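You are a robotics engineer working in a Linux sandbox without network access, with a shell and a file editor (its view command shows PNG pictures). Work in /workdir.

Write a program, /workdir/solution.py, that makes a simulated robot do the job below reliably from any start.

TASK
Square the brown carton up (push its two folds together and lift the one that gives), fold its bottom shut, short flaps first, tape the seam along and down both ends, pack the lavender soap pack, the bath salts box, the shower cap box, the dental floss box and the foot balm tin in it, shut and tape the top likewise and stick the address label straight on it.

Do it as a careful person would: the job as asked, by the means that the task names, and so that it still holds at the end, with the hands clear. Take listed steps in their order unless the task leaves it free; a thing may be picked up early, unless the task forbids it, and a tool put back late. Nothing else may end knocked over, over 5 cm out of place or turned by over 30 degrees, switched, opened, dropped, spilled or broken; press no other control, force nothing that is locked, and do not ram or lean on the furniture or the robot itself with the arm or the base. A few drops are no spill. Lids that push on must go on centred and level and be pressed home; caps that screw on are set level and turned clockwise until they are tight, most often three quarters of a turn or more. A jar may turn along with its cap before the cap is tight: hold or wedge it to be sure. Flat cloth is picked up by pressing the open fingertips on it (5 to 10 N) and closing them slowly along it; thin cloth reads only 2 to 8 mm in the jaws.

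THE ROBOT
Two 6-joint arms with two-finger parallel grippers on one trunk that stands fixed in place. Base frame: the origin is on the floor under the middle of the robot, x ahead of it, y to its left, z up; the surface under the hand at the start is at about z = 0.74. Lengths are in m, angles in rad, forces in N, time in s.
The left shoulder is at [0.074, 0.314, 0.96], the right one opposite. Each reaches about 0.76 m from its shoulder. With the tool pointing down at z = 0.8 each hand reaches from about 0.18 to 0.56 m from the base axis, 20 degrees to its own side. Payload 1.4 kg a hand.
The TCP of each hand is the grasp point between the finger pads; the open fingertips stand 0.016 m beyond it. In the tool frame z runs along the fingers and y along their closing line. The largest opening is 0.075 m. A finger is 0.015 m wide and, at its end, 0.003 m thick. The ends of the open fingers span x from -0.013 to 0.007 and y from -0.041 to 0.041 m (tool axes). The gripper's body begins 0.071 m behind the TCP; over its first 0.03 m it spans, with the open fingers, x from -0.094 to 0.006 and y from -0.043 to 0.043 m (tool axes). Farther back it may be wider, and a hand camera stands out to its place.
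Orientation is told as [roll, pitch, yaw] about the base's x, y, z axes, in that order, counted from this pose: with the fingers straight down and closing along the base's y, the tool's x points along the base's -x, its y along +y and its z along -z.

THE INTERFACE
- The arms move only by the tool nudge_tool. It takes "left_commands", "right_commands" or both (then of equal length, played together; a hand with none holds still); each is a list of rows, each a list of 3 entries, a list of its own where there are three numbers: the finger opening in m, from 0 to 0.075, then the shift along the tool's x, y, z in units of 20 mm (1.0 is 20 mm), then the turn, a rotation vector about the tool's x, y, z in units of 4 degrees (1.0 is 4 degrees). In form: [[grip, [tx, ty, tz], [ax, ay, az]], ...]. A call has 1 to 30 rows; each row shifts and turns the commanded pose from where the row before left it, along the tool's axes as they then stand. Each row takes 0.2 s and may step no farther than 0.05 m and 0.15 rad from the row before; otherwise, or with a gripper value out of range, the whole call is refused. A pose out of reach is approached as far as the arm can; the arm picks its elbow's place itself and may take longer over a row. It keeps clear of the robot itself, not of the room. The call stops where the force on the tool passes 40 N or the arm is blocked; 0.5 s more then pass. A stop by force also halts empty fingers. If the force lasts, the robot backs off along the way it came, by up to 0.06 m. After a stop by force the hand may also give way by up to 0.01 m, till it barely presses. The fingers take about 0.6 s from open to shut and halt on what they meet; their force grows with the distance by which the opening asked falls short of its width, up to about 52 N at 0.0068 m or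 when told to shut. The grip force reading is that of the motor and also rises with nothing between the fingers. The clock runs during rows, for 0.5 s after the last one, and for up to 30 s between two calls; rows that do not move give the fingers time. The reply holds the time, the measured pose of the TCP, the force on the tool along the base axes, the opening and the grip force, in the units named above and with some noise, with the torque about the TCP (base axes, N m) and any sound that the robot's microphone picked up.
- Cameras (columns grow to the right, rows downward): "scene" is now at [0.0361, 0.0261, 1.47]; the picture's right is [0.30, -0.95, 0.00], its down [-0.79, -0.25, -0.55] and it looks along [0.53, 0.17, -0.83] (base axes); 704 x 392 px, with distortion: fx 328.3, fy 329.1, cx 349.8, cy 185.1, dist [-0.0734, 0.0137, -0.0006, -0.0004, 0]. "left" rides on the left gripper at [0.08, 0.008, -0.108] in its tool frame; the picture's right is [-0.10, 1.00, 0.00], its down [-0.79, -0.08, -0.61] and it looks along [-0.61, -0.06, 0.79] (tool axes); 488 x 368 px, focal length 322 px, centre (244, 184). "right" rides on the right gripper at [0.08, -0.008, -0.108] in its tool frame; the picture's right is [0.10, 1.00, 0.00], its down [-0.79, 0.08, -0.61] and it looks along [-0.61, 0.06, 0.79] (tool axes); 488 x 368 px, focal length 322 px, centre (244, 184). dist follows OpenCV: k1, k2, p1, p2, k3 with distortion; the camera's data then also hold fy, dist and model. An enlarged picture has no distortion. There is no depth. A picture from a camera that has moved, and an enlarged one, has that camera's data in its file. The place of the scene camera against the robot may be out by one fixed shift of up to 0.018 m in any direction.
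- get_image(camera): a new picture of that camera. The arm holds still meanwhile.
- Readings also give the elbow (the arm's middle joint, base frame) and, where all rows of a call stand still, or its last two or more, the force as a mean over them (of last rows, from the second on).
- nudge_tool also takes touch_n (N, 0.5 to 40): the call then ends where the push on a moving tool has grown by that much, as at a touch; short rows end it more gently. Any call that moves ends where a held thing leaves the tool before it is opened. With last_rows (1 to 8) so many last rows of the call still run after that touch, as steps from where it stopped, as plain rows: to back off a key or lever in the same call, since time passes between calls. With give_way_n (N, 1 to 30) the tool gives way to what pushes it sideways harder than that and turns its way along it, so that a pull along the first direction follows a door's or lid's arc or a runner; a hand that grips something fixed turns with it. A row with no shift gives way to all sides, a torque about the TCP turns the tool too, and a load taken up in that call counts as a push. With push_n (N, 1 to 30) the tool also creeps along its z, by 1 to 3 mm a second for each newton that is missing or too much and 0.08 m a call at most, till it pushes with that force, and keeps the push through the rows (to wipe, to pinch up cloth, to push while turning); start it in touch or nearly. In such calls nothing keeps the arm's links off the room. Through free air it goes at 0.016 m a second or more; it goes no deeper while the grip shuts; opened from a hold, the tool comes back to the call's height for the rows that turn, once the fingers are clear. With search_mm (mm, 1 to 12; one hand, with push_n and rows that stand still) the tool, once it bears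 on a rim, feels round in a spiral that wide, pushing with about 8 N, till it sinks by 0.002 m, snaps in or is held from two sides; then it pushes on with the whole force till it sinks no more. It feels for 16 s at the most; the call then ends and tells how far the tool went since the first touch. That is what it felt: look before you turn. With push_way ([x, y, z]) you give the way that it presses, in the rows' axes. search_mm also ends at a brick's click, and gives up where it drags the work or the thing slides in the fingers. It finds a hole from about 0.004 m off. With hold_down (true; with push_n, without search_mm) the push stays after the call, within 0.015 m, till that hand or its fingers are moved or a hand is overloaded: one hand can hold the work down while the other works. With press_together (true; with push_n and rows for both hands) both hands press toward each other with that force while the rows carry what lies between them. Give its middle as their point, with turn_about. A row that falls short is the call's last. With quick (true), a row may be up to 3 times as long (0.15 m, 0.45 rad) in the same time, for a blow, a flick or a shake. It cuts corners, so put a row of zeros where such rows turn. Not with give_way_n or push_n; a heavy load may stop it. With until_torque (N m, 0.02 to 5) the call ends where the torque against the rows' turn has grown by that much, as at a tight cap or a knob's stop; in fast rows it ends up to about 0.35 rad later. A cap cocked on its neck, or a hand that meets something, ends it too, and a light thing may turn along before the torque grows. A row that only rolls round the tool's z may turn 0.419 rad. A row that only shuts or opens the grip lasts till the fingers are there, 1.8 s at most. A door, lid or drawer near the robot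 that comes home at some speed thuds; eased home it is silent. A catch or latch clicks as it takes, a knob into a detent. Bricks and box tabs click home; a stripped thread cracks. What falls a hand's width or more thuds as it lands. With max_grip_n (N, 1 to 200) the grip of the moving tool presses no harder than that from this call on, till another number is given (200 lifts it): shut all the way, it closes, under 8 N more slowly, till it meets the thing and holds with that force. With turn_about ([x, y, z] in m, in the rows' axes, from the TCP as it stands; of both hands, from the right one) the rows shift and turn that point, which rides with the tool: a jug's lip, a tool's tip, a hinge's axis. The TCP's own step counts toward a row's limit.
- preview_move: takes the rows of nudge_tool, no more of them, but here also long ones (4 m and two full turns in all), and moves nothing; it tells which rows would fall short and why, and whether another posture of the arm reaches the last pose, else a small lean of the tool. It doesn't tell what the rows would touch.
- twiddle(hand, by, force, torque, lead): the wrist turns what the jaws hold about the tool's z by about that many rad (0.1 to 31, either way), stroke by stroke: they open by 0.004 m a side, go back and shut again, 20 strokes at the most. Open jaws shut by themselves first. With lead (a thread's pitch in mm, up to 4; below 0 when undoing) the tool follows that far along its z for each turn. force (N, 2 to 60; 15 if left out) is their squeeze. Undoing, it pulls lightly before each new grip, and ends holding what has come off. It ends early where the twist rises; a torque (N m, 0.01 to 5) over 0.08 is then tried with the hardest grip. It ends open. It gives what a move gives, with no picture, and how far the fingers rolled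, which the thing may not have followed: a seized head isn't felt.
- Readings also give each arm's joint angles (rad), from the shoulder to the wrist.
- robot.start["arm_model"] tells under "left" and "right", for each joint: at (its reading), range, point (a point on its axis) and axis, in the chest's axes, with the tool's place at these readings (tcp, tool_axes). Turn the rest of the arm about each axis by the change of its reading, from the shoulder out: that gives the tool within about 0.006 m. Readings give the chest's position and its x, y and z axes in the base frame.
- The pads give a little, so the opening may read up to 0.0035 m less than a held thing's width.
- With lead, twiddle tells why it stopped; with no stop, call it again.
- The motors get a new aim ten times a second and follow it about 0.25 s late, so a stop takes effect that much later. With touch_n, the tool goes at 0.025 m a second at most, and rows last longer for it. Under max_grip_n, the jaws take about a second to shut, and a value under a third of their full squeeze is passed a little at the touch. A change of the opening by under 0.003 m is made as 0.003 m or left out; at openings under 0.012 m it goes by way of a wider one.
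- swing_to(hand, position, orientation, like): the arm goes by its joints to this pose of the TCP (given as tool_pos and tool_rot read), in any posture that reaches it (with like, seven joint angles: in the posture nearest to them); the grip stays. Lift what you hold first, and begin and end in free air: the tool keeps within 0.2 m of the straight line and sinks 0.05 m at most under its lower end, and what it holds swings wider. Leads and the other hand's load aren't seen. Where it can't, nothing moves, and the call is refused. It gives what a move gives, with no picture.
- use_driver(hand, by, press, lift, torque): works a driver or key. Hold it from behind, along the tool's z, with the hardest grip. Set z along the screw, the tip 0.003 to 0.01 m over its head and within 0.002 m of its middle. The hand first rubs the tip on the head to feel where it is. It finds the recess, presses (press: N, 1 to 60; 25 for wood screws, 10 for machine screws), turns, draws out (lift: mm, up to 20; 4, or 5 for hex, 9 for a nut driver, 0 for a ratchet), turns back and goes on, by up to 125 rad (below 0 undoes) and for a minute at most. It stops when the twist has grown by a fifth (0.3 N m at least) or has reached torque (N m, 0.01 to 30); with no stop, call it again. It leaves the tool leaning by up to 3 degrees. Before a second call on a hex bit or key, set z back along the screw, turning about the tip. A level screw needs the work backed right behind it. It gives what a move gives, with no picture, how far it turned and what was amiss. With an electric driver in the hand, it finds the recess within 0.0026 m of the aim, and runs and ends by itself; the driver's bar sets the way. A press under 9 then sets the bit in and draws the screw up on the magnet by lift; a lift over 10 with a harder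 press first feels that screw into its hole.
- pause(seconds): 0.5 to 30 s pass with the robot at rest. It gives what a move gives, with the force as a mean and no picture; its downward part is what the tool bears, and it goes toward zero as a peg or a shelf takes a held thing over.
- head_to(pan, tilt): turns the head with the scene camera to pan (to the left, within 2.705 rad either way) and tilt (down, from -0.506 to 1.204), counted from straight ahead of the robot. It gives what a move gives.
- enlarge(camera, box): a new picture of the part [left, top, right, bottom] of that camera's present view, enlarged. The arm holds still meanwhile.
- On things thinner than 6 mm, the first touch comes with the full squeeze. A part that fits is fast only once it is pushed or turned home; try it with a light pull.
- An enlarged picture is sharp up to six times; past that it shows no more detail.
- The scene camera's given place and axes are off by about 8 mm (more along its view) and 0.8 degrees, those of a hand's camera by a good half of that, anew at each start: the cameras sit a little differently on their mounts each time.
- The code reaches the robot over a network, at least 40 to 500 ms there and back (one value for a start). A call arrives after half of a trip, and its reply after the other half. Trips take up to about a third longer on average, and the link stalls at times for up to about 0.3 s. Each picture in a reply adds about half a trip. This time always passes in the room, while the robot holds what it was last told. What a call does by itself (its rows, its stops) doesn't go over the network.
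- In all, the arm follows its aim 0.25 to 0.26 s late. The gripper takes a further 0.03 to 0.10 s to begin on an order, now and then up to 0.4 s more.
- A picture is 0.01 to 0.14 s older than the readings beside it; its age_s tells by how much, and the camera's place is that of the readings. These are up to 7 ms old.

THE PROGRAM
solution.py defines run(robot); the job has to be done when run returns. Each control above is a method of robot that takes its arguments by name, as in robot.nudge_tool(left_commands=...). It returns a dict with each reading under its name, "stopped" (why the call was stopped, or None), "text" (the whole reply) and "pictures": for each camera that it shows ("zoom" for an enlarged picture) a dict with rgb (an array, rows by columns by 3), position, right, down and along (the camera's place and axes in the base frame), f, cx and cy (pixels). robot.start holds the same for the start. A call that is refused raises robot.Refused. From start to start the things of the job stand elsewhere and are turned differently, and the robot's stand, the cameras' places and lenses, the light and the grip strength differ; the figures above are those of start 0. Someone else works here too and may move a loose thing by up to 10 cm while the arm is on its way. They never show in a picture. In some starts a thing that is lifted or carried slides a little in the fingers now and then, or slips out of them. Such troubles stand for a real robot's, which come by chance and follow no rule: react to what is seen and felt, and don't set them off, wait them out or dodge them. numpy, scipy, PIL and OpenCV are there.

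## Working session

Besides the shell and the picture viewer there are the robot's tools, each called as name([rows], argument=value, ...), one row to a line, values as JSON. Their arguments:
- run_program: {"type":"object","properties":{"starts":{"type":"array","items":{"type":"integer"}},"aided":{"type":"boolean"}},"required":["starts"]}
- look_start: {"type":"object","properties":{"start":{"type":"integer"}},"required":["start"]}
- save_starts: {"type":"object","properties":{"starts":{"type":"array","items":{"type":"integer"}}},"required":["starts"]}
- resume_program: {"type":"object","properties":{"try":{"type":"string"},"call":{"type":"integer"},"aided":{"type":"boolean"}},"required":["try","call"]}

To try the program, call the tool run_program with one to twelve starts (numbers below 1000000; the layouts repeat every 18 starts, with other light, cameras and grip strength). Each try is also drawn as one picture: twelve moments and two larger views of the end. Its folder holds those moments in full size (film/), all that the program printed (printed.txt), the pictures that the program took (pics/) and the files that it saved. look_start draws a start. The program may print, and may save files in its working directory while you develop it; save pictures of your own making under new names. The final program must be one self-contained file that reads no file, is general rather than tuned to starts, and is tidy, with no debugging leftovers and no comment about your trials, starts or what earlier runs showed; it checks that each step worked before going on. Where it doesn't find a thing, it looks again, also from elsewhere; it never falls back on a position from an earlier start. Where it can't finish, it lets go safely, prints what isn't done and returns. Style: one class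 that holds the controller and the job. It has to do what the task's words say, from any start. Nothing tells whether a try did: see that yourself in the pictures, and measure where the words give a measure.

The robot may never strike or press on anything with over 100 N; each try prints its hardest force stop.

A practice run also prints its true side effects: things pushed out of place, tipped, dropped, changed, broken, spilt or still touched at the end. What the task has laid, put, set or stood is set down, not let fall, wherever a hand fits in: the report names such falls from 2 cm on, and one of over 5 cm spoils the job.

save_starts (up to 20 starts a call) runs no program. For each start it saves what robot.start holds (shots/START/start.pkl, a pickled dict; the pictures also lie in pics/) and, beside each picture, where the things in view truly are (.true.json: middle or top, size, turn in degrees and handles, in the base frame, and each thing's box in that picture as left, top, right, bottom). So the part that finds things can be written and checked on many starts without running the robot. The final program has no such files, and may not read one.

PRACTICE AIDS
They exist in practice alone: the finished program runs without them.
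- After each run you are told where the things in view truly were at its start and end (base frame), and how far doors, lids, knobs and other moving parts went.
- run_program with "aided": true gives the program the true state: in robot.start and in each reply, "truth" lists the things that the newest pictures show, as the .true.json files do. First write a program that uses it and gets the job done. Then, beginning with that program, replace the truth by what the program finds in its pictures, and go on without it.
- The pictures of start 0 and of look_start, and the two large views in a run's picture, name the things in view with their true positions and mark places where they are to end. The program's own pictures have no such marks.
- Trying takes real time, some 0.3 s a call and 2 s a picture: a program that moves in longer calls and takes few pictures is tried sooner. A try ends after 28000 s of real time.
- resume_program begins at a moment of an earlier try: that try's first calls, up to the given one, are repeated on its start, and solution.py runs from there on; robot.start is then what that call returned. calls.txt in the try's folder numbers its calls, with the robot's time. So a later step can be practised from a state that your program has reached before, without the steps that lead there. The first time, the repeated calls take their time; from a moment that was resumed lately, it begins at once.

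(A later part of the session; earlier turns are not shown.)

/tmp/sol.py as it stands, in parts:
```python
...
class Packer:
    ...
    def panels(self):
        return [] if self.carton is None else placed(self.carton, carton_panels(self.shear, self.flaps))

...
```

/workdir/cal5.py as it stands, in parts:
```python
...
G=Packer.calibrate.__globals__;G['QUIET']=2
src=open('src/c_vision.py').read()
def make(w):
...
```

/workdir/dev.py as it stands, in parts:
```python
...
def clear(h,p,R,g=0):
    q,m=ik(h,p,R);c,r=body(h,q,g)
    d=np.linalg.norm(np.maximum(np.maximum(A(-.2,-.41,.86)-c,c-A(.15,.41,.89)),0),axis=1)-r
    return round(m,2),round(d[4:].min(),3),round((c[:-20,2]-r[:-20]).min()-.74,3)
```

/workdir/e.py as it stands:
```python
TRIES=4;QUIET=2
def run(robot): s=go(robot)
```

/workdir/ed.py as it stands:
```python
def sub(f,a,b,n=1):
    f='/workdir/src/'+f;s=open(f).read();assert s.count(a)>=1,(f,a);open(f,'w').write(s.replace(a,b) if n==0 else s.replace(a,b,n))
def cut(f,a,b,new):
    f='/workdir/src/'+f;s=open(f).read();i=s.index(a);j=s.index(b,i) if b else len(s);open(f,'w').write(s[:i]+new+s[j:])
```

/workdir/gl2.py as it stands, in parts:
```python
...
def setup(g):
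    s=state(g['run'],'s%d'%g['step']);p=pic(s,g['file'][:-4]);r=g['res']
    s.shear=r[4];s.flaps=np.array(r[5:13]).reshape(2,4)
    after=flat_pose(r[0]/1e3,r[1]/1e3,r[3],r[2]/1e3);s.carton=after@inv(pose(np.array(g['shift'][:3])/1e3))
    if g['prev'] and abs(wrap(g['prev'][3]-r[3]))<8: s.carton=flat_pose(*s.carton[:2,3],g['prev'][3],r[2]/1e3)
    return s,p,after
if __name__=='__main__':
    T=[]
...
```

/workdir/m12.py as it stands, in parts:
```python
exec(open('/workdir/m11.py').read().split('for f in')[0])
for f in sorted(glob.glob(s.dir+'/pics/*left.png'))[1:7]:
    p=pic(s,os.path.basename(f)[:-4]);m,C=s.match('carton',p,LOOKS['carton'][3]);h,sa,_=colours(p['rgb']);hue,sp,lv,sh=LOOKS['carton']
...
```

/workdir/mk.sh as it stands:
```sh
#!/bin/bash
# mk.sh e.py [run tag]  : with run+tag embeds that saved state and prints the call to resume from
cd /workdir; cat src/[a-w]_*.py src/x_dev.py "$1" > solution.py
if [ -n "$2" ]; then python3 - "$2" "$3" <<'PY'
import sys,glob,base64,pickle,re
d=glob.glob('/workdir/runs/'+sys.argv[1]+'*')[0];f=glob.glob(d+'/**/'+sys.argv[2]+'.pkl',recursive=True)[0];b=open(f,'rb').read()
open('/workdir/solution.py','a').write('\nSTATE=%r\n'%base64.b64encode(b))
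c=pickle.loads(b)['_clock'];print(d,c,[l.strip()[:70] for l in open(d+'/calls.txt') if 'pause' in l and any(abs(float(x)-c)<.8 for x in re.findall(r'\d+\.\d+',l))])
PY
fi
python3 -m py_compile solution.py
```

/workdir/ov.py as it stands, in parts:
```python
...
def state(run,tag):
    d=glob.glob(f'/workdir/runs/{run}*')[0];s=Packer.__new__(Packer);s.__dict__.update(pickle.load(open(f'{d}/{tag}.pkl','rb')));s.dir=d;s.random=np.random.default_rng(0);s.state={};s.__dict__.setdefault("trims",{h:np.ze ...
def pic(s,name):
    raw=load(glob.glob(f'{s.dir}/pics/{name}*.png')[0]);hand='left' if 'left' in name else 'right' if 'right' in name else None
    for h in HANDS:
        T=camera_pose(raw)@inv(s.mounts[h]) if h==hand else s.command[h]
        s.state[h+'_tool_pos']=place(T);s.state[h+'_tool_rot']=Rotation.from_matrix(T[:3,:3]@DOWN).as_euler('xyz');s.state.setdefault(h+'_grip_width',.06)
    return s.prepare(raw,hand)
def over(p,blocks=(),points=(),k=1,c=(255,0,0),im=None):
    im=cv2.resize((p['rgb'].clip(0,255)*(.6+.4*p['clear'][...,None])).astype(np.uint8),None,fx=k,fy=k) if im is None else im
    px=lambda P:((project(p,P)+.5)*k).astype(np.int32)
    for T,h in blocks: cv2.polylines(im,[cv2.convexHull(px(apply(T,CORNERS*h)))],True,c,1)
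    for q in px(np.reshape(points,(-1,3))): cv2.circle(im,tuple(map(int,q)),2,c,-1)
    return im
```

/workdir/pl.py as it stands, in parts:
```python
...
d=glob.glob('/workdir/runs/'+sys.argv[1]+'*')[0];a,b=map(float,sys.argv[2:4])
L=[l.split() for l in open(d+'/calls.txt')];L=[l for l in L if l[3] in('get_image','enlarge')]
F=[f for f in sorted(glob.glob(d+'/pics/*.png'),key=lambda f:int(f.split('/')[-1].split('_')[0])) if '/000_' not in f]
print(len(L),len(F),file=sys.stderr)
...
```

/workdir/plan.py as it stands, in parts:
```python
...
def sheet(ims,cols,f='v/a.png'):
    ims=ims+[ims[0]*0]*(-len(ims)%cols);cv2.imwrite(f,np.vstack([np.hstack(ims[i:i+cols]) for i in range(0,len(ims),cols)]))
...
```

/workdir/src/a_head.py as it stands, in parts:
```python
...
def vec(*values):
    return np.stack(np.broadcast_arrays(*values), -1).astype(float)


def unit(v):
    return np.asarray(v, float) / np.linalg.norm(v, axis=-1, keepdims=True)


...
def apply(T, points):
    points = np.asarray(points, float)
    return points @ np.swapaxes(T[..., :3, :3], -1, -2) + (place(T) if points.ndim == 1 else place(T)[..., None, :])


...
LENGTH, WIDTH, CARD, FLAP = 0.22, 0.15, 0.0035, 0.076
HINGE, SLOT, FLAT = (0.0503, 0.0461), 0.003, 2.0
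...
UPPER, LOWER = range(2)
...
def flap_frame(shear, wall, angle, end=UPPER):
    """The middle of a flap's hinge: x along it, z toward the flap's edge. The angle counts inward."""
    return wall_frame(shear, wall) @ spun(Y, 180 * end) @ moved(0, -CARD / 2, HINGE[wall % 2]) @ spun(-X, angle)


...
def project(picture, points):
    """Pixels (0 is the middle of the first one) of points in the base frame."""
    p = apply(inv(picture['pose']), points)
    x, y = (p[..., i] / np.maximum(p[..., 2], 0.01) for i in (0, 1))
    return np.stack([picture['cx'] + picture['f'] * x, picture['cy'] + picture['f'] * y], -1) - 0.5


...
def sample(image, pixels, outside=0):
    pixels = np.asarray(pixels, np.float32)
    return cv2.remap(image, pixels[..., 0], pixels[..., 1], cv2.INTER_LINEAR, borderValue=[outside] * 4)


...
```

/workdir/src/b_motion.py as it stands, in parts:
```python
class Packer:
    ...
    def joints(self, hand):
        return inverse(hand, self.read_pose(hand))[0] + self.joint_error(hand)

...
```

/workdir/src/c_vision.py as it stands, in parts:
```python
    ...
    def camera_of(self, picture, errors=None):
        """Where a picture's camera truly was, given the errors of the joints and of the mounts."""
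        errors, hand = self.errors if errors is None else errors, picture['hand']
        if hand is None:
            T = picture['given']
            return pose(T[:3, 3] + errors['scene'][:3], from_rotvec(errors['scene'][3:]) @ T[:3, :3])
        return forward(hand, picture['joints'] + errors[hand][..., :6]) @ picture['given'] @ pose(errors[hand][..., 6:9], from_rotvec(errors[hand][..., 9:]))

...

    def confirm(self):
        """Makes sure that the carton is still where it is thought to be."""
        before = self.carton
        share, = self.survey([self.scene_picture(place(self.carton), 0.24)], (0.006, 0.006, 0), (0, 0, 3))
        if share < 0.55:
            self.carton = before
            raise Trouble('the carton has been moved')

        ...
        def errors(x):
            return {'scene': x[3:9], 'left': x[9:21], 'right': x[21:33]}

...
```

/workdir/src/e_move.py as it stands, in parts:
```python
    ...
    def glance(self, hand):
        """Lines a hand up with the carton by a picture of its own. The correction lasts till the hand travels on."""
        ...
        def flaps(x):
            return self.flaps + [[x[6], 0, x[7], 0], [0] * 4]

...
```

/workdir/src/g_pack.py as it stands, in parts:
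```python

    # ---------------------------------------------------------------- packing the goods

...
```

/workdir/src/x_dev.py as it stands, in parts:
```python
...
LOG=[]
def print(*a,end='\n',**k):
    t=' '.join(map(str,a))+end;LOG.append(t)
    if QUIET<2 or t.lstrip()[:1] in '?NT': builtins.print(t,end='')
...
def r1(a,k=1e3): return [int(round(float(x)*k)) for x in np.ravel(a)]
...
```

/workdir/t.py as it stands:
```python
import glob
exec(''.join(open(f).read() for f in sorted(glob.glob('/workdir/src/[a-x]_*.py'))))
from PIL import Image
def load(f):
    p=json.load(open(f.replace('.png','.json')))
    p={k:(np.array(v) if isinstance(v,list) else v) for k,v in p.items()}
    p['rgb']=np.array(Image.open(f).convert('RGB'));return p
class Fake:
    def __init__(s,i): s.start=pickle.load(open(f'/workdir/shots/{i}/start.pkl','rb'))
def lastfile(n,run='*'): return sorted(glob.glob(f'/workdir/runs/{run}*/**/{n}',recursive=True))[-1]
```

```bash
cd /workdir && for i in 4 5 7 8 11 12 13 14; do echo "== $i"; awk '/^# 8 /{f=1} /^# 14 /{f=0} {if(f) print; else if(!g) last=($0~/^seen/)?$0:last; if(f&&!g){g=1; print last}}' runs/099_start$i/log.txt | grep -a '^seen\|^down\|^#' | sed -E 's/[lr]\[[^ ]*//g; s/C\[[^ ]*//; s/ +/ /g; s/packing the //; s/t=.*//' | tr '\n' '|' | sed 's/#/\n#/g' | cut -c1-230; echo; done | cut -c1-200 | head -80
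```

```text
== 4

# 8 lavender soap pack |seen RTF=10.3 |seen RTF=10.3 |down |
# 9 bath salts box |down |
# 10 shower cap box |seen RTF=8.2 |seen |down |
# 11 dental floss box |down RTF=7.2 |
# 12 foot balm tin |down |
# 13 folding the short flaps of the top |seen |seen LTF=81.4 |

== 5

# 8 lavender soap pack |seen RTF=6.6 |down RTF=6.6 |
# 9 bath salts box |down |
# 10 shower cap box |seen |seen |down |
# 11 dental floss box |down RTF=5 |
# 12 foot balm tin |down |
# 13 folding the short flaps of the top |seen RTF=5.1 |seen LTF=81.2 |

== 7

# 8 lavender soap pack |seen RTF=6.8 |down RTF=6.8 |
# 9 bath salts box |down |
# 10 shower cap box |seen RTF=6.5 |seen |down |
# 11 dental floss box |down |
# 12 foot balm tin |down |
# 13 folding the short flaps of the top |seen RTF=5.6 |seen LTF=81.3 |

== 8

# 8 lavender soap pack |seen RTF=8.1 |seen RTF=8.1 |down |
# 9 bath salts box |down |
# 10 shower cap box |seen RTF=8.3 |seen |down |
# 11 dental floss box |down RTF=6.9 |
# 12 foot balm tin |down RTF=5.9 |
# 13 folding the short flaps of the top |seen RTF=5.9 |seen LTF=81.2 |

== 11

# 8 lavender soap pack |seen RTF=6.6 |seen RTF=6.6 |down RTF=5.8 |
# 9 bath salts box |down |
# 10 shower cap box |seen RTF=5.8 |seen |down |
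# 11 dental floss box |seen |seen |seen |

== 12

# 8 lavender soap pack |seen RTF=5.4 |down RTF=5.4 |
# 9 bath salts box |down |
# 10 shower cap box |seen RTF=4.8 |seen |down |
# 11 dental floss box |down RTF=4.8 |
# 12 foot balm tin |down |
# 13 folding the short flaps of the top |seen RTF=48.1 |seen RTF=48.1 |seen LTF=4.1 RTF=42.4 |seen LTF=4.1 RTF=42.4 |

== 13

# 8 lavender soap pack |seen RTF=6.7 |seen RTF=6.7 |down RTF=6.7 |
# 9 bath salts box |down |
# 10 shower cap box |seen RTF=5.2 |seen RTF=5.2 |seen |
# 11 dental floss box |down RTF=4.4 |
# 12 foot balm tin |down |
# 13 folding the short flaps of the top |seen |seen LTF=81.3 |

== 14

# 8 lavender soap pack |seen RTF=8.8 |down RTF=10.3 |
# 9 bath salts box |down |
# 10 shower cap box |seen RTF=10.1 |seen |down |
# 11 dental floss box |down RTF=9.9 |
# 12 foot balm tin |down |
# 13 folding the short flaps of the top |seen |seen LTF=81.2 |
```

```bash
cd /workdir && cat pl.py | head -20; cat pv.py | head -20; cat > fa1.py <<'E'
from ov import *
import re,sys,json
D=[]
for run in sorted(glob.glob('runs/09[89]_start*')):
    r=os.path.basename(run);log=open(run+'/log.txt').read();calls=open(run+'/calls.txt').read().split('\n')
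    files=sorted(os.path.basename(f)[:-4] for f in glob.glob(run+'/pics/*.png') if not os.path.basename(f).startswith('000'))
    shots=[l for l in calls if 'enlarge' in l or 'get_image' in l]
    if len(shots)!=len(files): print(r,len(shots),len(files),shots[:2]);continue
    times=[float(re.findall(r'\d+\.\d+',l)[0]) for l in shots]
    for n in (3,4,5,6,8,9,10,11,12,13,14,15,16):
        if not os.path.exists(f'{run}/s{n}.pkl'): continue
        s=state(r,f's{n}');k=max(i for i,t in enumerate(times) if t<s._clock and 'zoom' in files[i])
        before=log[:log.index(f'\n# {n} ')];line=[l for l in before.split('\n') if l.startswith(('seen','down'))][-1]
        D.append((r,n,files[k],dict((a,float(b)) for a,b in re.findall(r'(\w+)=(-?[\d.]+)',line))))
pickle.dump(D,open('/tmp/fa.pkl','wb'));print(len(D));print(*D[:13],sep='\n')
E
python3 fa1.py
```

```text
import sys,glob,json
d=glob.glob('/workdir/runs/'+sys.argv[1]+'*')[0];a,b=map(float,sys.argv[2:4])
L=[l.split() for l in open(d+'/calls.txt')];L=[l for l in L if l[3] in('get_image','enlarge')]
F=[f for f in sorted(glob.glob(d+'/pics/*.png'),key=lambda f:int(f.split('/')[-1].split('_')[0])) if '/000_' not in f]
print(len(L),len(F),file=sys.stderr)
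print(*[f'{f.split("/")[-1]}@{l[1]}' for l,f in zip(L,F) if a<=float(l[1])<=b])
from t import *
def truth(i,cam='scene'):
    t=json.load(open(glob.glob(f'/workdir/shots/{i}/pics/*{cam}.true.json')[0]))
    if isinstance(t,dict): t=[v for v in t.values() if isinstance(v,list)][0]
    return {x['name']:x for x in t}
def first(i):
    s=Packer(Fake(i));raw=dict(s.state['pictures']['scene'])
    K=np.array([[raw['f'],0,raw['cx']-.5],[0,raw['fy'],raw['cy']-.5],[0,0,1]]);N=K.copy();N[1,1]=raw['f']
    raw['rgb']=cv2.undistort(raw['rgb'],K,np.array(raw['dist']),None,N)
    return s,s.prepare(raw,None)
def sheet(tiles,cols,f='/workdir/v/a.png'):
    h=max(t.shape[0] for t in tiles);w=max(t.shape[1] for t in tiles)
    tiles=[np.pad(t,((0,h-t.shape[0]),(0,w-t.shape[1]),(0,0))) for t in tiles];tiles+=[tiles[0]*0]*(-len(tiles)%cols)
    Image.fromarray(np.vstack([np.hstack(tiles[k:k+cols]) for k in range(0,len(tiles),cols)]).astype(np.uint8)).save(f)Traceback (most recent call last):
  File "/workdir/fa1.py", line 5, in <module>
    r=os.path.basename(run);log=open(run+'/log.txt').read();calls=open(run+'/calls.txt').read().split('\n')
      ^^
NameError: name 'os' is not defined. Did you forget to import 'os'?
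```

```bash
cd /workdir && cat > fa1.py <<'E'
from ov import *
import re,sys,json,os,builtins
D=[]
for run in sorted(glob.glob('runs/09[89]_start*')):
    r=os.path.basename(run);log=open(run+'/log.txt').read()
    L=[l.split() for l in open(run+'/calls.txt')];times=[float(l[1]) for l in L if l[3] in('get_image','enlarge')]
    files=[os.path.basename(f)[:-4] for f in sorted(glob.glob(run+'/pics/*.png'),key=lambda f:int(f.split('/')[-1].split('_')[0])) if '/000_' not in f]
    if len(times)!=len(files): builtins.print(r,len(times),len(files));continue
    for n in (3,4,5,6,8,9,10,11,12,13,14,15,16):
        if not os.path.exists(f'{run}/s{n}.pkl'): continue
        s=state(r,f's{n}');k=max(i for i,t in enumerate(times) if t<s._clock and 'zoom' in files[i])
        before=log[:log.index(f'\n# {n} ')];line=[l for l in before.split('\n') if l.startswith(('seen','down'))][-1]
        D.append((r,n,files[k],dict((a,float(b)) for a,b in re.findall(r'(\w+)=(-?[\d.]+)',line))))
pickle.dump(D,open('/tmp/fa.pkl','wb'));builtins.print(len(D));builtins.print(*D[:13],sep='\n')
E
python3 fa1.py
```

```text
149
('098_start0', 3, '120_zoom', {'BBF': -31.6})
('098_start0', 4, '156_zoom', {'BBF': -32.8, 'RBF': 93.4})
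('098_start0', 5, '171_zoom', {'BBF': -32.8, 'RBF': 93.4})
('098_start0', 6, '198_zoom', {'BBF': 45.0, 'RBF': 93.2})
('098_start0', 8, '362_zoom', {'RTF': 12.7})
('098_start0', 9, '377_zoom', {'RTF': 11.1})
('098_start0', 10, '392_zoom', {})
('098_start0', 11, '430_zoom', {'LTF': -7.7})
('098_start0', 12, '458_zoom', {'RTF': 11.4})
('098_start0', 13, '487_zoom', {})
('098_start0', 14, '524_zoom', {'LTF': 81.2})
('098_start0', 15, '549_zoom', {'LTF': 85.9})
('098_start0', 16, '574_zoom', {'FTF': 44.6, 'LTF': 87.0})
```

```bash
cd /workdir && cat > fa2.py <<'E'
from ov import *
import builtins,sys
D=pickle.load(open('/tmp/fa.pkl','rb'))
A=np.arange(-45,105,1.5)
def curves(s,p):
    light=np.log(cv2.GaussianBlur(p['rgb'],(0,0),.7).mean(2)+3);light[p['clear']<1]=np.nan;out=[]
    for wall in range(4):
        half=(LENGTH,WIDTH)[wall%2]/2-SLOT;F=s.carton@flap_frame(s.shear,wall,A)
        total=0
        for a,b in (((-half,0,FLAP),(half,0,FLAP)),((-half,0,.015),(-half,0,FLAP)),((half,0,.015),(half,0,FLAP))):
            n=int(np.linalg.norm(np.subtract(a,b))/.02)
            px=project(p,apply(F,np.linspace(a,b,5*n)));way=unit(px[:,-1:]-px[:,:1])[...,::-1]*(1,-1)
            prof=np.array([sample(light,px+k*way,np.nan) for k in np.arange(-3,3.1,1)])
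            g=np.nan_to_num(prof[2:]-prof[:-2]).reshape(5,len(A),n,5).mean(-1)
            total=total+np.minimum(np.abs(g).max(0),.12).sum(-1)/.12
        out.append(total/(int(2*half/.02)+6))
    return np.array(out)
if __name__=='__main__':
  T=[]
  for r,n,f,tr in D:
    s=state(r,f's{n}');p=pic(s,f);c=curves(s,p);was=s.flaps[0].copy();est=A[c.argmax(1)];s.flaps[0]=est
    im=over(p,s.panels()[4:8],k=1);cv2.putText(im,f"{r[9:]} {n} {r1(est,1)} {r1(c.max(1),100)}".replace(', ',','),(4,14),0,.5,(255,255,0));cv2.putText(im,f"{r1(was,1)} {tr}".replace("'",""),(4,30),0,.45,(0,255,255))
    T.append((np.abs(est-was).max(),im,n))
  builtins.print(np.percentile([t[0] for t in T],[25,50,75,90]),sum(t[0]>15 for t in T),len(T))
  T.sort(key=lambda t:-t[0]);sheet([t[1] for t in T[::len(T)//11]][:9],3)
E
python3 fa2.py
```

```text
[ 3.737  10.7598 78.34   88.    ] 57 149
```

View /workdir/v/a.png

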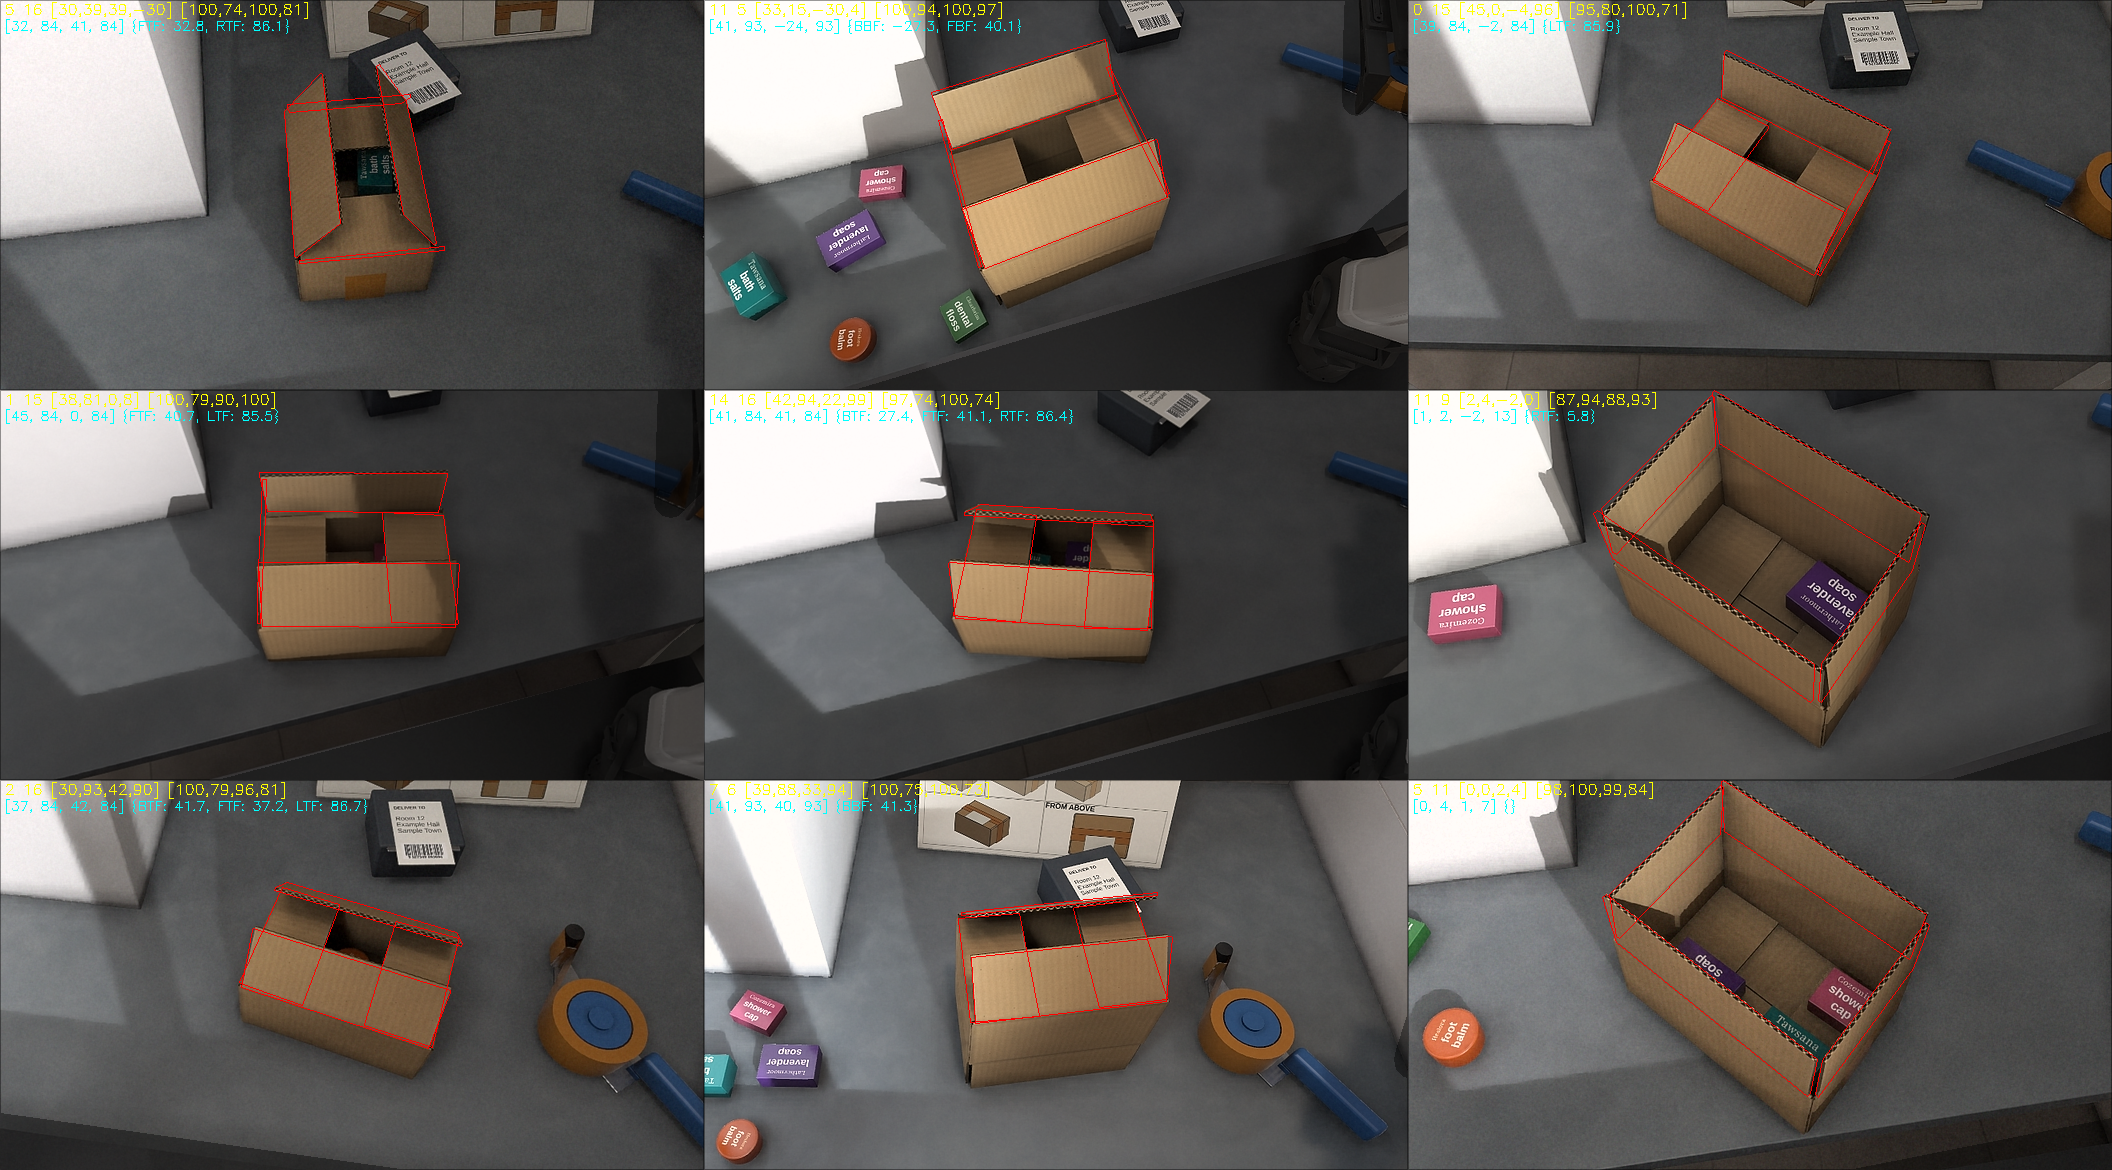

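```bash
cd /workdir && cat > fa2.py <<'E'
from ov import *
import builtins,sys
D=pickle.load(open('/tmp/fa.pkl','rb'))
A=np.arange(-45,100,1.0)
def curves(s,p):
    light=np.log(p['rgb'].mean(2)+8);light[p['clear']<1]=np.nan;out=[]
    for wall in range(4):
        half=(LENGTH,WIDTH)[wall%2]/2-.012;F=s.carton@flap_frame(s.shear,wall,A);x=np.arange(-half,half,.001)
        v=sample(light,project(p,apply(F,vec(x,0,FLAP))),np.nan)
        d=np.nan_to_num(np.abs(v[:,:-8]+v[:,8:]-2*v[:,4:-4]))
        out.append(np.median(d,1))
    return np.array(out)
if __name__=='__main__':
  T=[];S={}
  for r,n,f,tr in D:
    s=state(r,f's{n}');p=pic(s,f);c=curves(s,p);was=s.flaps[0].copy();est=A[c.argmax(1)];s.flaps[0]=est
    S.setdefault(n,[]).append(f"{r[9:]}:"+'/'.join(f'{e:.0f}({m*100:.0f})' for e,m in zip(est,c.max(1)))+''.join(f' {k[0]}{v:.0f}' for k,v in tr.items()))
  for n in (3,4,6,8,10,13,14,16): builtins.print(n,*S[n][:9],sep=' | ')
E
python3 fa2.py
```

```text
3 | 0:-2(255)/1(250)/-32(200)/-1(128) B-32 | 1:-2(108)/1(110)/-38(65)/1(51) B-38 | 3:-1(83)/2(171)/-39(99)/-2(39) B-39 R93 | 11:-2(284)/1(206)/-25(72)/1(169) B-27 | 12:-1(167)/-1(154)/-38(63)/-1(79) B-37 | 13:-2(152)/1(194)/-41(133)/-1(119) B-40 | 14:-2(137)/1(179)/-38(61)/-3(76) B-38 | 2:0(133)/1(195)/-39(112)/-2(122) B-38 | 4:-2(193)/1(215)/-38(143)/-1(135) B-38
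4 | 0:-2(134)/9(16)/-34(275)/95(37) B-33 R93 | 1:0(86)/91(8)/-40(152)/88(10) B-38 L94 | 3:-1(65)/8(8)/-40(135)/99(9) B-40 | 11:-2(225)/91(14)/-26(53)/12(9) B-27 R93 | 12:-2(163)/95(16)/-35(16)/87(10) R99 | 13:-1(131)/91(15)/-40(213)/96(29) B-40 | 14:-2(99)/94(10)/-37(163)/89(16) B-38 L95 | 2:0(120)/92(9)/-39(168)/92(18) B-38 R94 | 4:-2(118)/92(16)/-39(224)/93(21) B-38 L95
6 | 0:44(273)/-33(20)/47(17)/-18(14) B45 R93 | 1:46(163)/56(10)/67(14)/30(33) B45 L94 | 3:43(108)/14(6)/56(10)/37(9) | 11:97(88)/63(9)/43(238)/95(38) B42 F40 | 12:37(24)/4(12)/43(187)/-32(6) B41 | 13:41(158)/-13(9)/76(31)/26(28) B41 | 14:44(166)/54(8)/47(15)/-10(30) B43 L95 | 2:45(174)/52(6)/40(40)/26(7) B40 R93 | 4:44(219)/64(11)/69(24)/-11(11) B43 L94
8 | 0:1(204)/-1(129)/-2(239)/14(107) R13 | 1:-1(102)/4(63)/-3(137)/4(83) R6 | 3:-1(103)/6(74)/-3(79)/0(59) L5 | 11:-1(212)/3(113)/-3(239)/5(126) R7 | 12:0(140)/4(63)/2(174)/3(91) R5 | 13:-1(167)/4(60)/-1(173)/4(77) R7 | 14:-2(105)/3(66)/-2(155)/7(71) R9 | 2:-1(116)/4(65)/-1(189)/3(92) R5 | 4:0(147)/3(72)/0(216)/8(84) R10
10 | 0:1(107)/5(134)/-2(135)/5(201) | 1:-1(159)/4(77)/-3(181)/5(92) | 3:-1(171)/4(179)/-3(126)/1(148) | 11:0(148)/6(211)/-3(170)/1(169) | 12:0(218)/4(77)/2(211)/2(111) | 13:80(21)/2(40)/94(23)/5(51) | 14:-8(128)/3(56)/5(131)/6(77) | 2:0(183)/1(198)/-1(239)/4(236) | 4:1(134)/5(173)/1(160)/4(152)
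13 | 0:86(44)/8(21)/99(49)/3(43) | 1:7(40)/7(44)/69(32)/1(58) | 3:-2(139)/5(101)/0(195)/-2(175) L4 | 12:13(120)/37(193)/-15(92)/21(216) | 13:-2(206)/-1(240)/1(185)/4(176) | 14:8(50)/8(92)/84(45)/1(80) | 2:-1(199)/1(176)/-1(180)/4(141) R5 | 4:0(249)/1(232)/0(183)/8(202) | 5:2(245)/2(205)/0(230)/3(165)
14 | 0:-1(237)/83(30)/-2(172)/87(52) L81 | 1:-1(135)/85(31)/-1(89)/90(12) L81 | 3:-2(78)/84(12)/-2(89)/86(12) R81 | 12:-1(138)/5(127)/0(88)/43(92) L4 R42 | 13:-1(131)/84(31)/2(95)/87(24) L81 | 14:-1(99)/83(32)/-1(80)/86(9) L81 | 2:-1(161)/83(19)/-1(116)/91(21) L81 R86 | 4:-1(171)/82(28)/0(125)/88(28) L81 | 5:1(178)/82(29)/1(127)/85(20) L81
16 | 0:44(20)/62(8)/44(230)/45(8) F45 L87 | 1:80(16)/48(5)/46(170)/20(6) B44 F42 L87 | 3:41(134)/34(6)/70(12)/15(7) B42 F40 R87 | 13:81(29)/59(7)/41(220)/0(7) B40 F41 L86 | 14:40(158)/91(13)/29(63)/80(8) B27 F41 R86 | 2:38(31)/32(7)/41(154)/13(7) B42 F37 L87 | 4:42(185)/28(17)/44(75)/87(50) B43 L86 | 5:33(191)/87(82)/43(127)/83(28) F33 R86 | 7:38(235)/-31(7)/82(44)/-2(7) B42 L87 R86
```

```bash
cd /workdir && cat gl2.py | head -14 && python3 - <<'E'
from ed import *
sub('c_vision.py','''    def confirm(self):''','''    def read_flaps(self, picture):
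        """The angles of the upper flaps, by the flutes that show in their free edges. Where none show: NaN."""
        light, angles = np.where(picture['clear'] > 0, np.log(picture['rgb'].mean(2) + 8), np.nan), np.full(4, np.nan)
        for wall, expected in enumerate(self.flaps[UPPER]):
            trials, half = np.arange(-70, (70, 100)[wall % 2]), (LENGTH, WIDTH)[wall % 2] / 2 - 0.012
            points = apply(self.carton @ flap_frame(self.shear, wall, trials), vec(np.arange(-half, half, 0.001), 0, FLAP))
            edge = sample(light, project(picture, points), np.nan)
            ripple = np.nanmedian(np.pad(np.abs(edge[:, :-8] + edge[:, 8:] - 2 * edge[:, 4:-4]), ((0, 0), (0, 15))), 1)
            ripple /= 1 + np.abs(trials - expected) / 200
            if ripple.max() > 0.38:
                angles[wall] = trials[ripple.argmax()]
            print('!ripple', trials[ripple.argmax()], r1([ripple.max()], 100), end='')
        return angles

    def confirm(self):''')
E
./mk.sh e.py; cat t.py | head -12
```

```text
from ov import *
G=pickle.load(open('/tmp/gl.pkl','rb'));QUIET=2
def setup(g):
    s=state(g['run'],'s%d'%g['step']);p=pic(s,g['file'][:-4]);r=g['res']
    s.shear=r[4];s.flaps=np.array(r[5:13]).reshape(2,4)
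    after=flat_pose(r[0]/1e3,r[1]/1e3,r[3],r[2]/1e3);s.carton=after@inv(pose(np.array(g['shift'][:3])/1e3))
    if g['prev'] and abs(wrap(g['prev'][3]-r[3]))<8: s.carton=flat_pose(*s.carton[:2,3],g['prev'][3],r[2]/1e3)
    return s,p,after
if __name__=='__main__':
    T=[]
    for g in [g for g in G if g['step']!=7 and g['shift'][3]<56][int(sys.argv[1]):][:12]:
        s,p,after=setup(g);im=over(p,s.panels());im=over(p,placed(after,carton_panels(s.shear,s.flaps)),c=(0,255,0),im=im)
        cv2.putText(im,f"{g['run'][9:]} {g['step']} {g['file']} {g['shift']}",(4,14),0,.5,(255,255,0));T.append(im)
    sheet(T,4)
import glob
exec(''.join(open(f).read() for f in sorted(glob.glob('/workdir/src/[a-x]_*.py'))))
from PIL import Image
def load(f):
    p=json.load(open(f.replace('.png','.json')))
    p={k:(np.array(v) if isinstance(v,list) else v) for k,v in p.items()}
    p['rgb']=np.array(Image.open(f).convert('RGB'));return p
class Fake:
    def __init__(s,i): s.start=pickle.load(open(f'/workdir/shots/{i}/start.pkl','rb'))
def lastfile(n,run='*'): return sorted(glob.glob(f'/workdir/runs/{run}*/**/{n}',recursive=True))[-1]
```

```bash
cd /workdir && cat > fa3.py <<'E'
from gl2 import *
import t as tt,builtins,os;tt.QUIET=2
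T=[]
for g in G:
    if g['next']!='shut': continue
    s,p,after=setup(g);h='left';s.hand_picture=lambda h:p;s.aim[h]=s.joints(h);s.confirm=lambda:0
    tt.LOG.clear();a0=s.read_flaps(p);s.glance(h);tt.LOG.clear();p['pose']=s.camera_of(p,{h:s.errors[h]+np.r_[s.trims[h],np.zeros(6)]});a1=s.read_flaps(p)
    n=int(g['file'].split('_')[0]);f=[os.path.basename(f)[:-4] for f in sorted(glob.glob(s.dir+'/pics/*left.png'),key=lambda f:int(f.split('/')[-1].split('_')[0])) if int(os.path.basename(f).split('_')[0])>n][0]
    q=pic(s,f);tt.LOG.clear();a=s.read_flaps(q);l=''.join(tt.LOG).replace('!ripple','').replace(' ','')
    s.flaps[0]=90;im=over(q,s.panels()[4:8:2]);cv2.putText(im,f"{g['run'][9:]} {g['step']} {l}",(4,14),0,.5,(255,255,0));T.append((np.isfinite(a[::2]).any(),im))
    builtins.print(g['run'][9:],g['step'],a1[::2],l,end=' | ')
T.sort(key=lambda t:-t[0]);sheet([t[1] for t in T][:12],4)
E
python3 fa3.py
```

```text
2 6 [43. 41.] 51[5]41[36]56[5]46[25] | 2 16 [38. 41.] -24[23]39[9]8[13]-6[25] | 2 16 [nan nan] 0[16]71[5]-68[17]-2[17] | 2 16 [nan nan] -51[13]55[7]47[7]25[11] | 4 6 [42. 43.] -47[64]54[15]-50[3]65[12] | 4 16 [41. 44.] 53[5]63[44]36[12]31[38] | 5 6 [nan nan] -36[9]-41[44]-6[13]64[17] | 5 16 [nan nan] -62[12]85[8]0[34]-21[43] | 7 6 [41. 38.] -2[14]-28[19]44[5]74[14] | 7 16 [39. 41.] 13[16]31[11]8[21]65[12] | 8 6 [39. 40.] -35[65]-52[16]23[7]80[8] | 8 16 [41. 31.] 17[4]80[32]-24[22]70[45] | 8 16 [54. -5.] 63[8]76[24]68[6]54[45] | 8 16 [nan nan] 63[8]85[56]69[10]47[52] | 8 16 [nan nan] -47[7]94[29]-31[14]87[27] | 11 6 [39. 42.] -51[59]68[22]-62[10]75[14] | 12 6 [37. 42.] 65[3]-28[40]-15[4]37[32] | 13 6 [42. 38.] -49[122]62[12]-64[21]84[13] | 13 16 [38. 40.] -62[16]19[29]-43[15]5[40] | 14 6 [44. 42.] -35[71]-41[35]9[16]83[9] | 14 16 [41. 27.] -21[9]-19[15]-50[7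]79[8] | 14 16 [nan 18.] -52[10]-61[16]-53[3]99[7] | 14 16 [42. 39.] -21[9]-49[13]7[7]83[14] | Traceback (most recent call last):
  File "/workdir/fa3.py", line 12, in <module>
    T.sort(key=lambda t:-t[0]);sheet([t[1] for t in T][:12],4)
    ~~~~~~^^^^^^^^^^^^^^^^^^^^
  File "/workdir/fa3.py", line 12, in <lambda>
    T.sort(key=lambda t:-t[0]);sheet([t[1] for t in T][:12],4)
                        ^^^^^
TypeError: The numpy boolean negative, the `-` operator, is not supported, use the `~` operator or the logical_not function instead.
```

View /workdir/v/a.png

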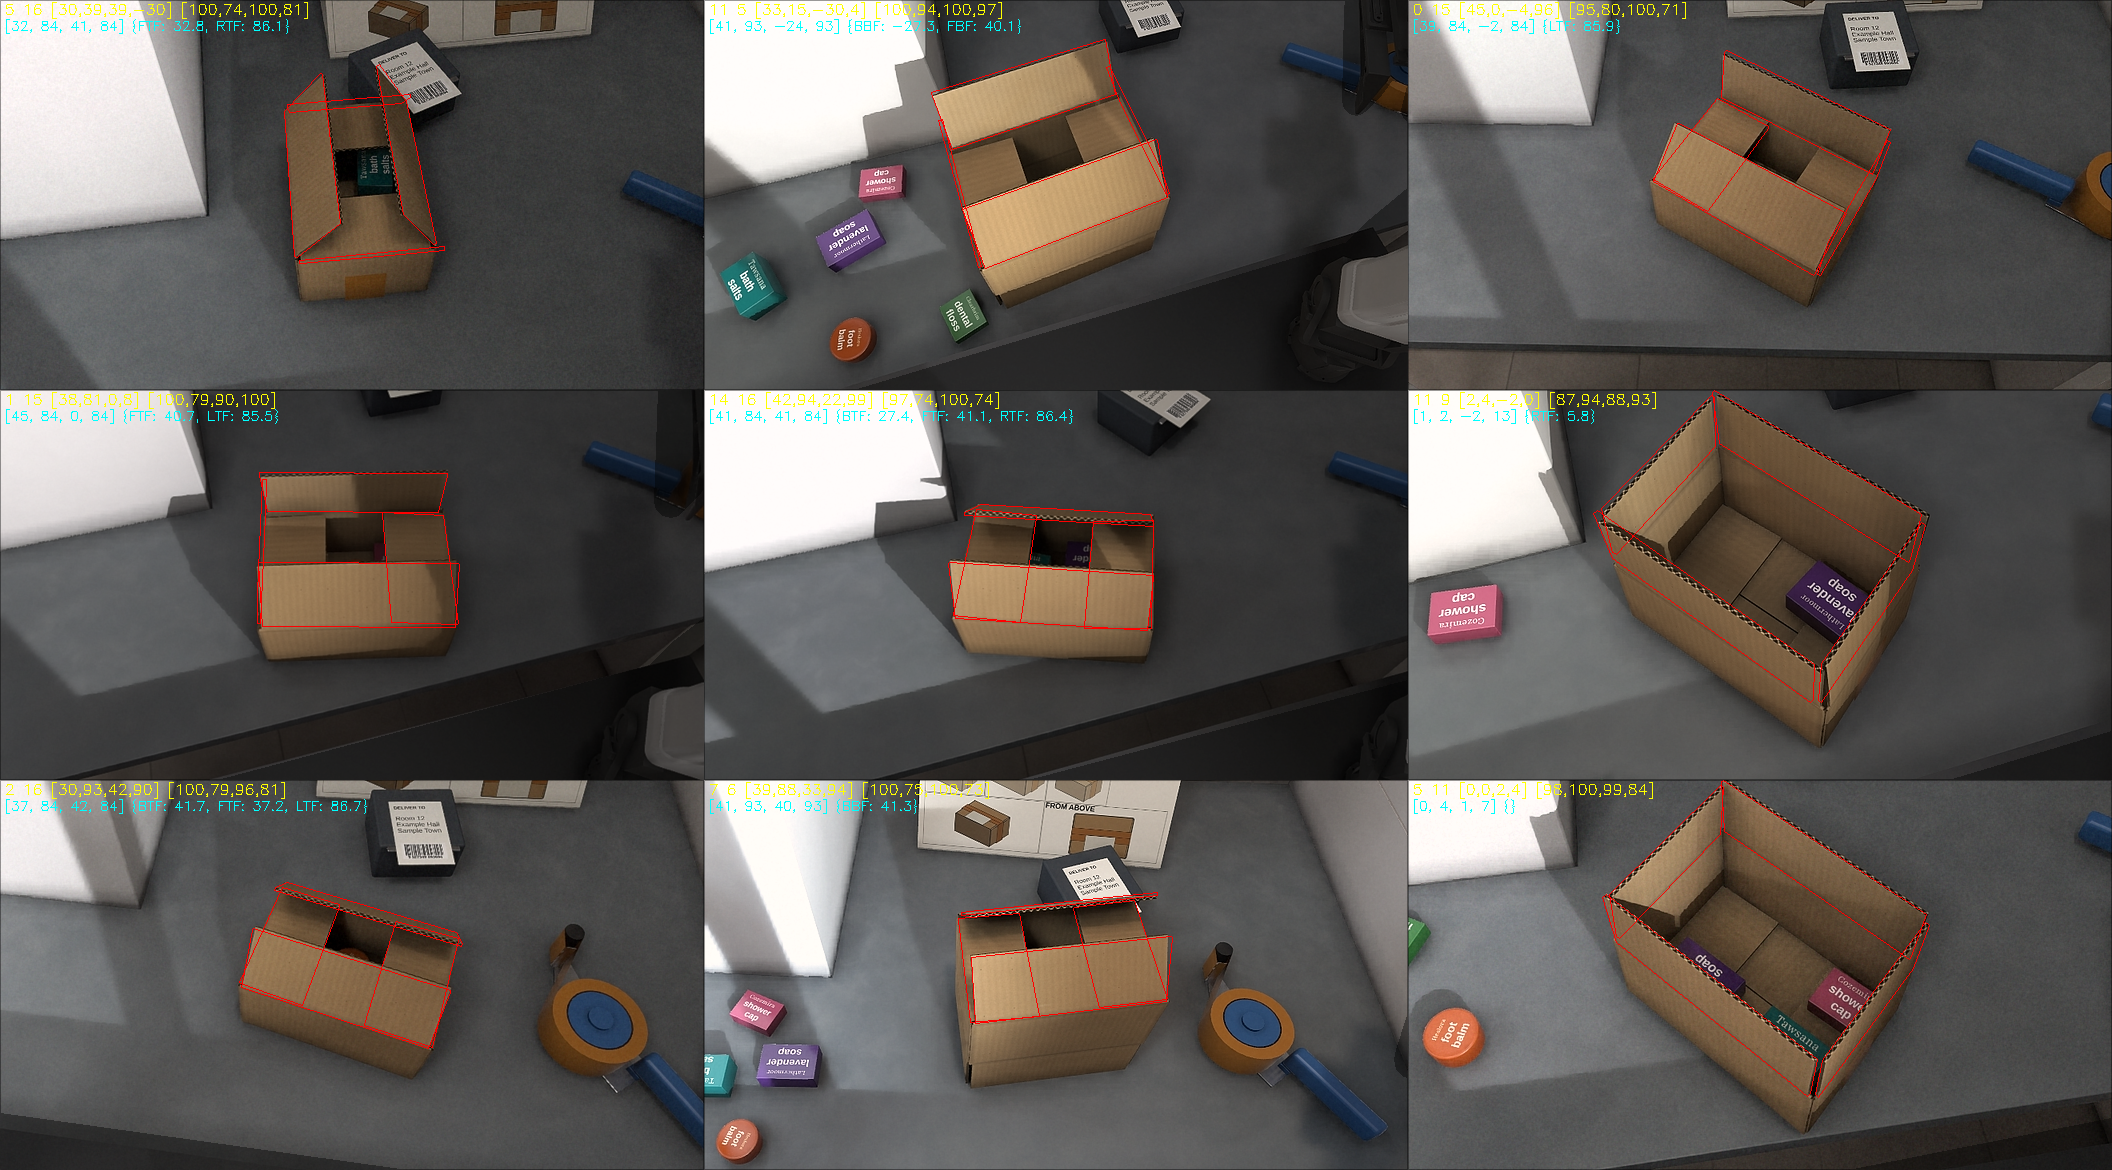

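```bash
cd /workdir && sed -i 's/T.append((np.isfinite(a\[::2\]).any(),im))/T.append((int(g["run"][9:] in ("8","14"))*2+int(np.isfinite(a[::2]).any()),cv2.resize(im,None,fx=.7,fy=.7)))/; s/    builtins.print(g.*//' fa3.py && python3 fa3.py
```

```text
(no output)
```

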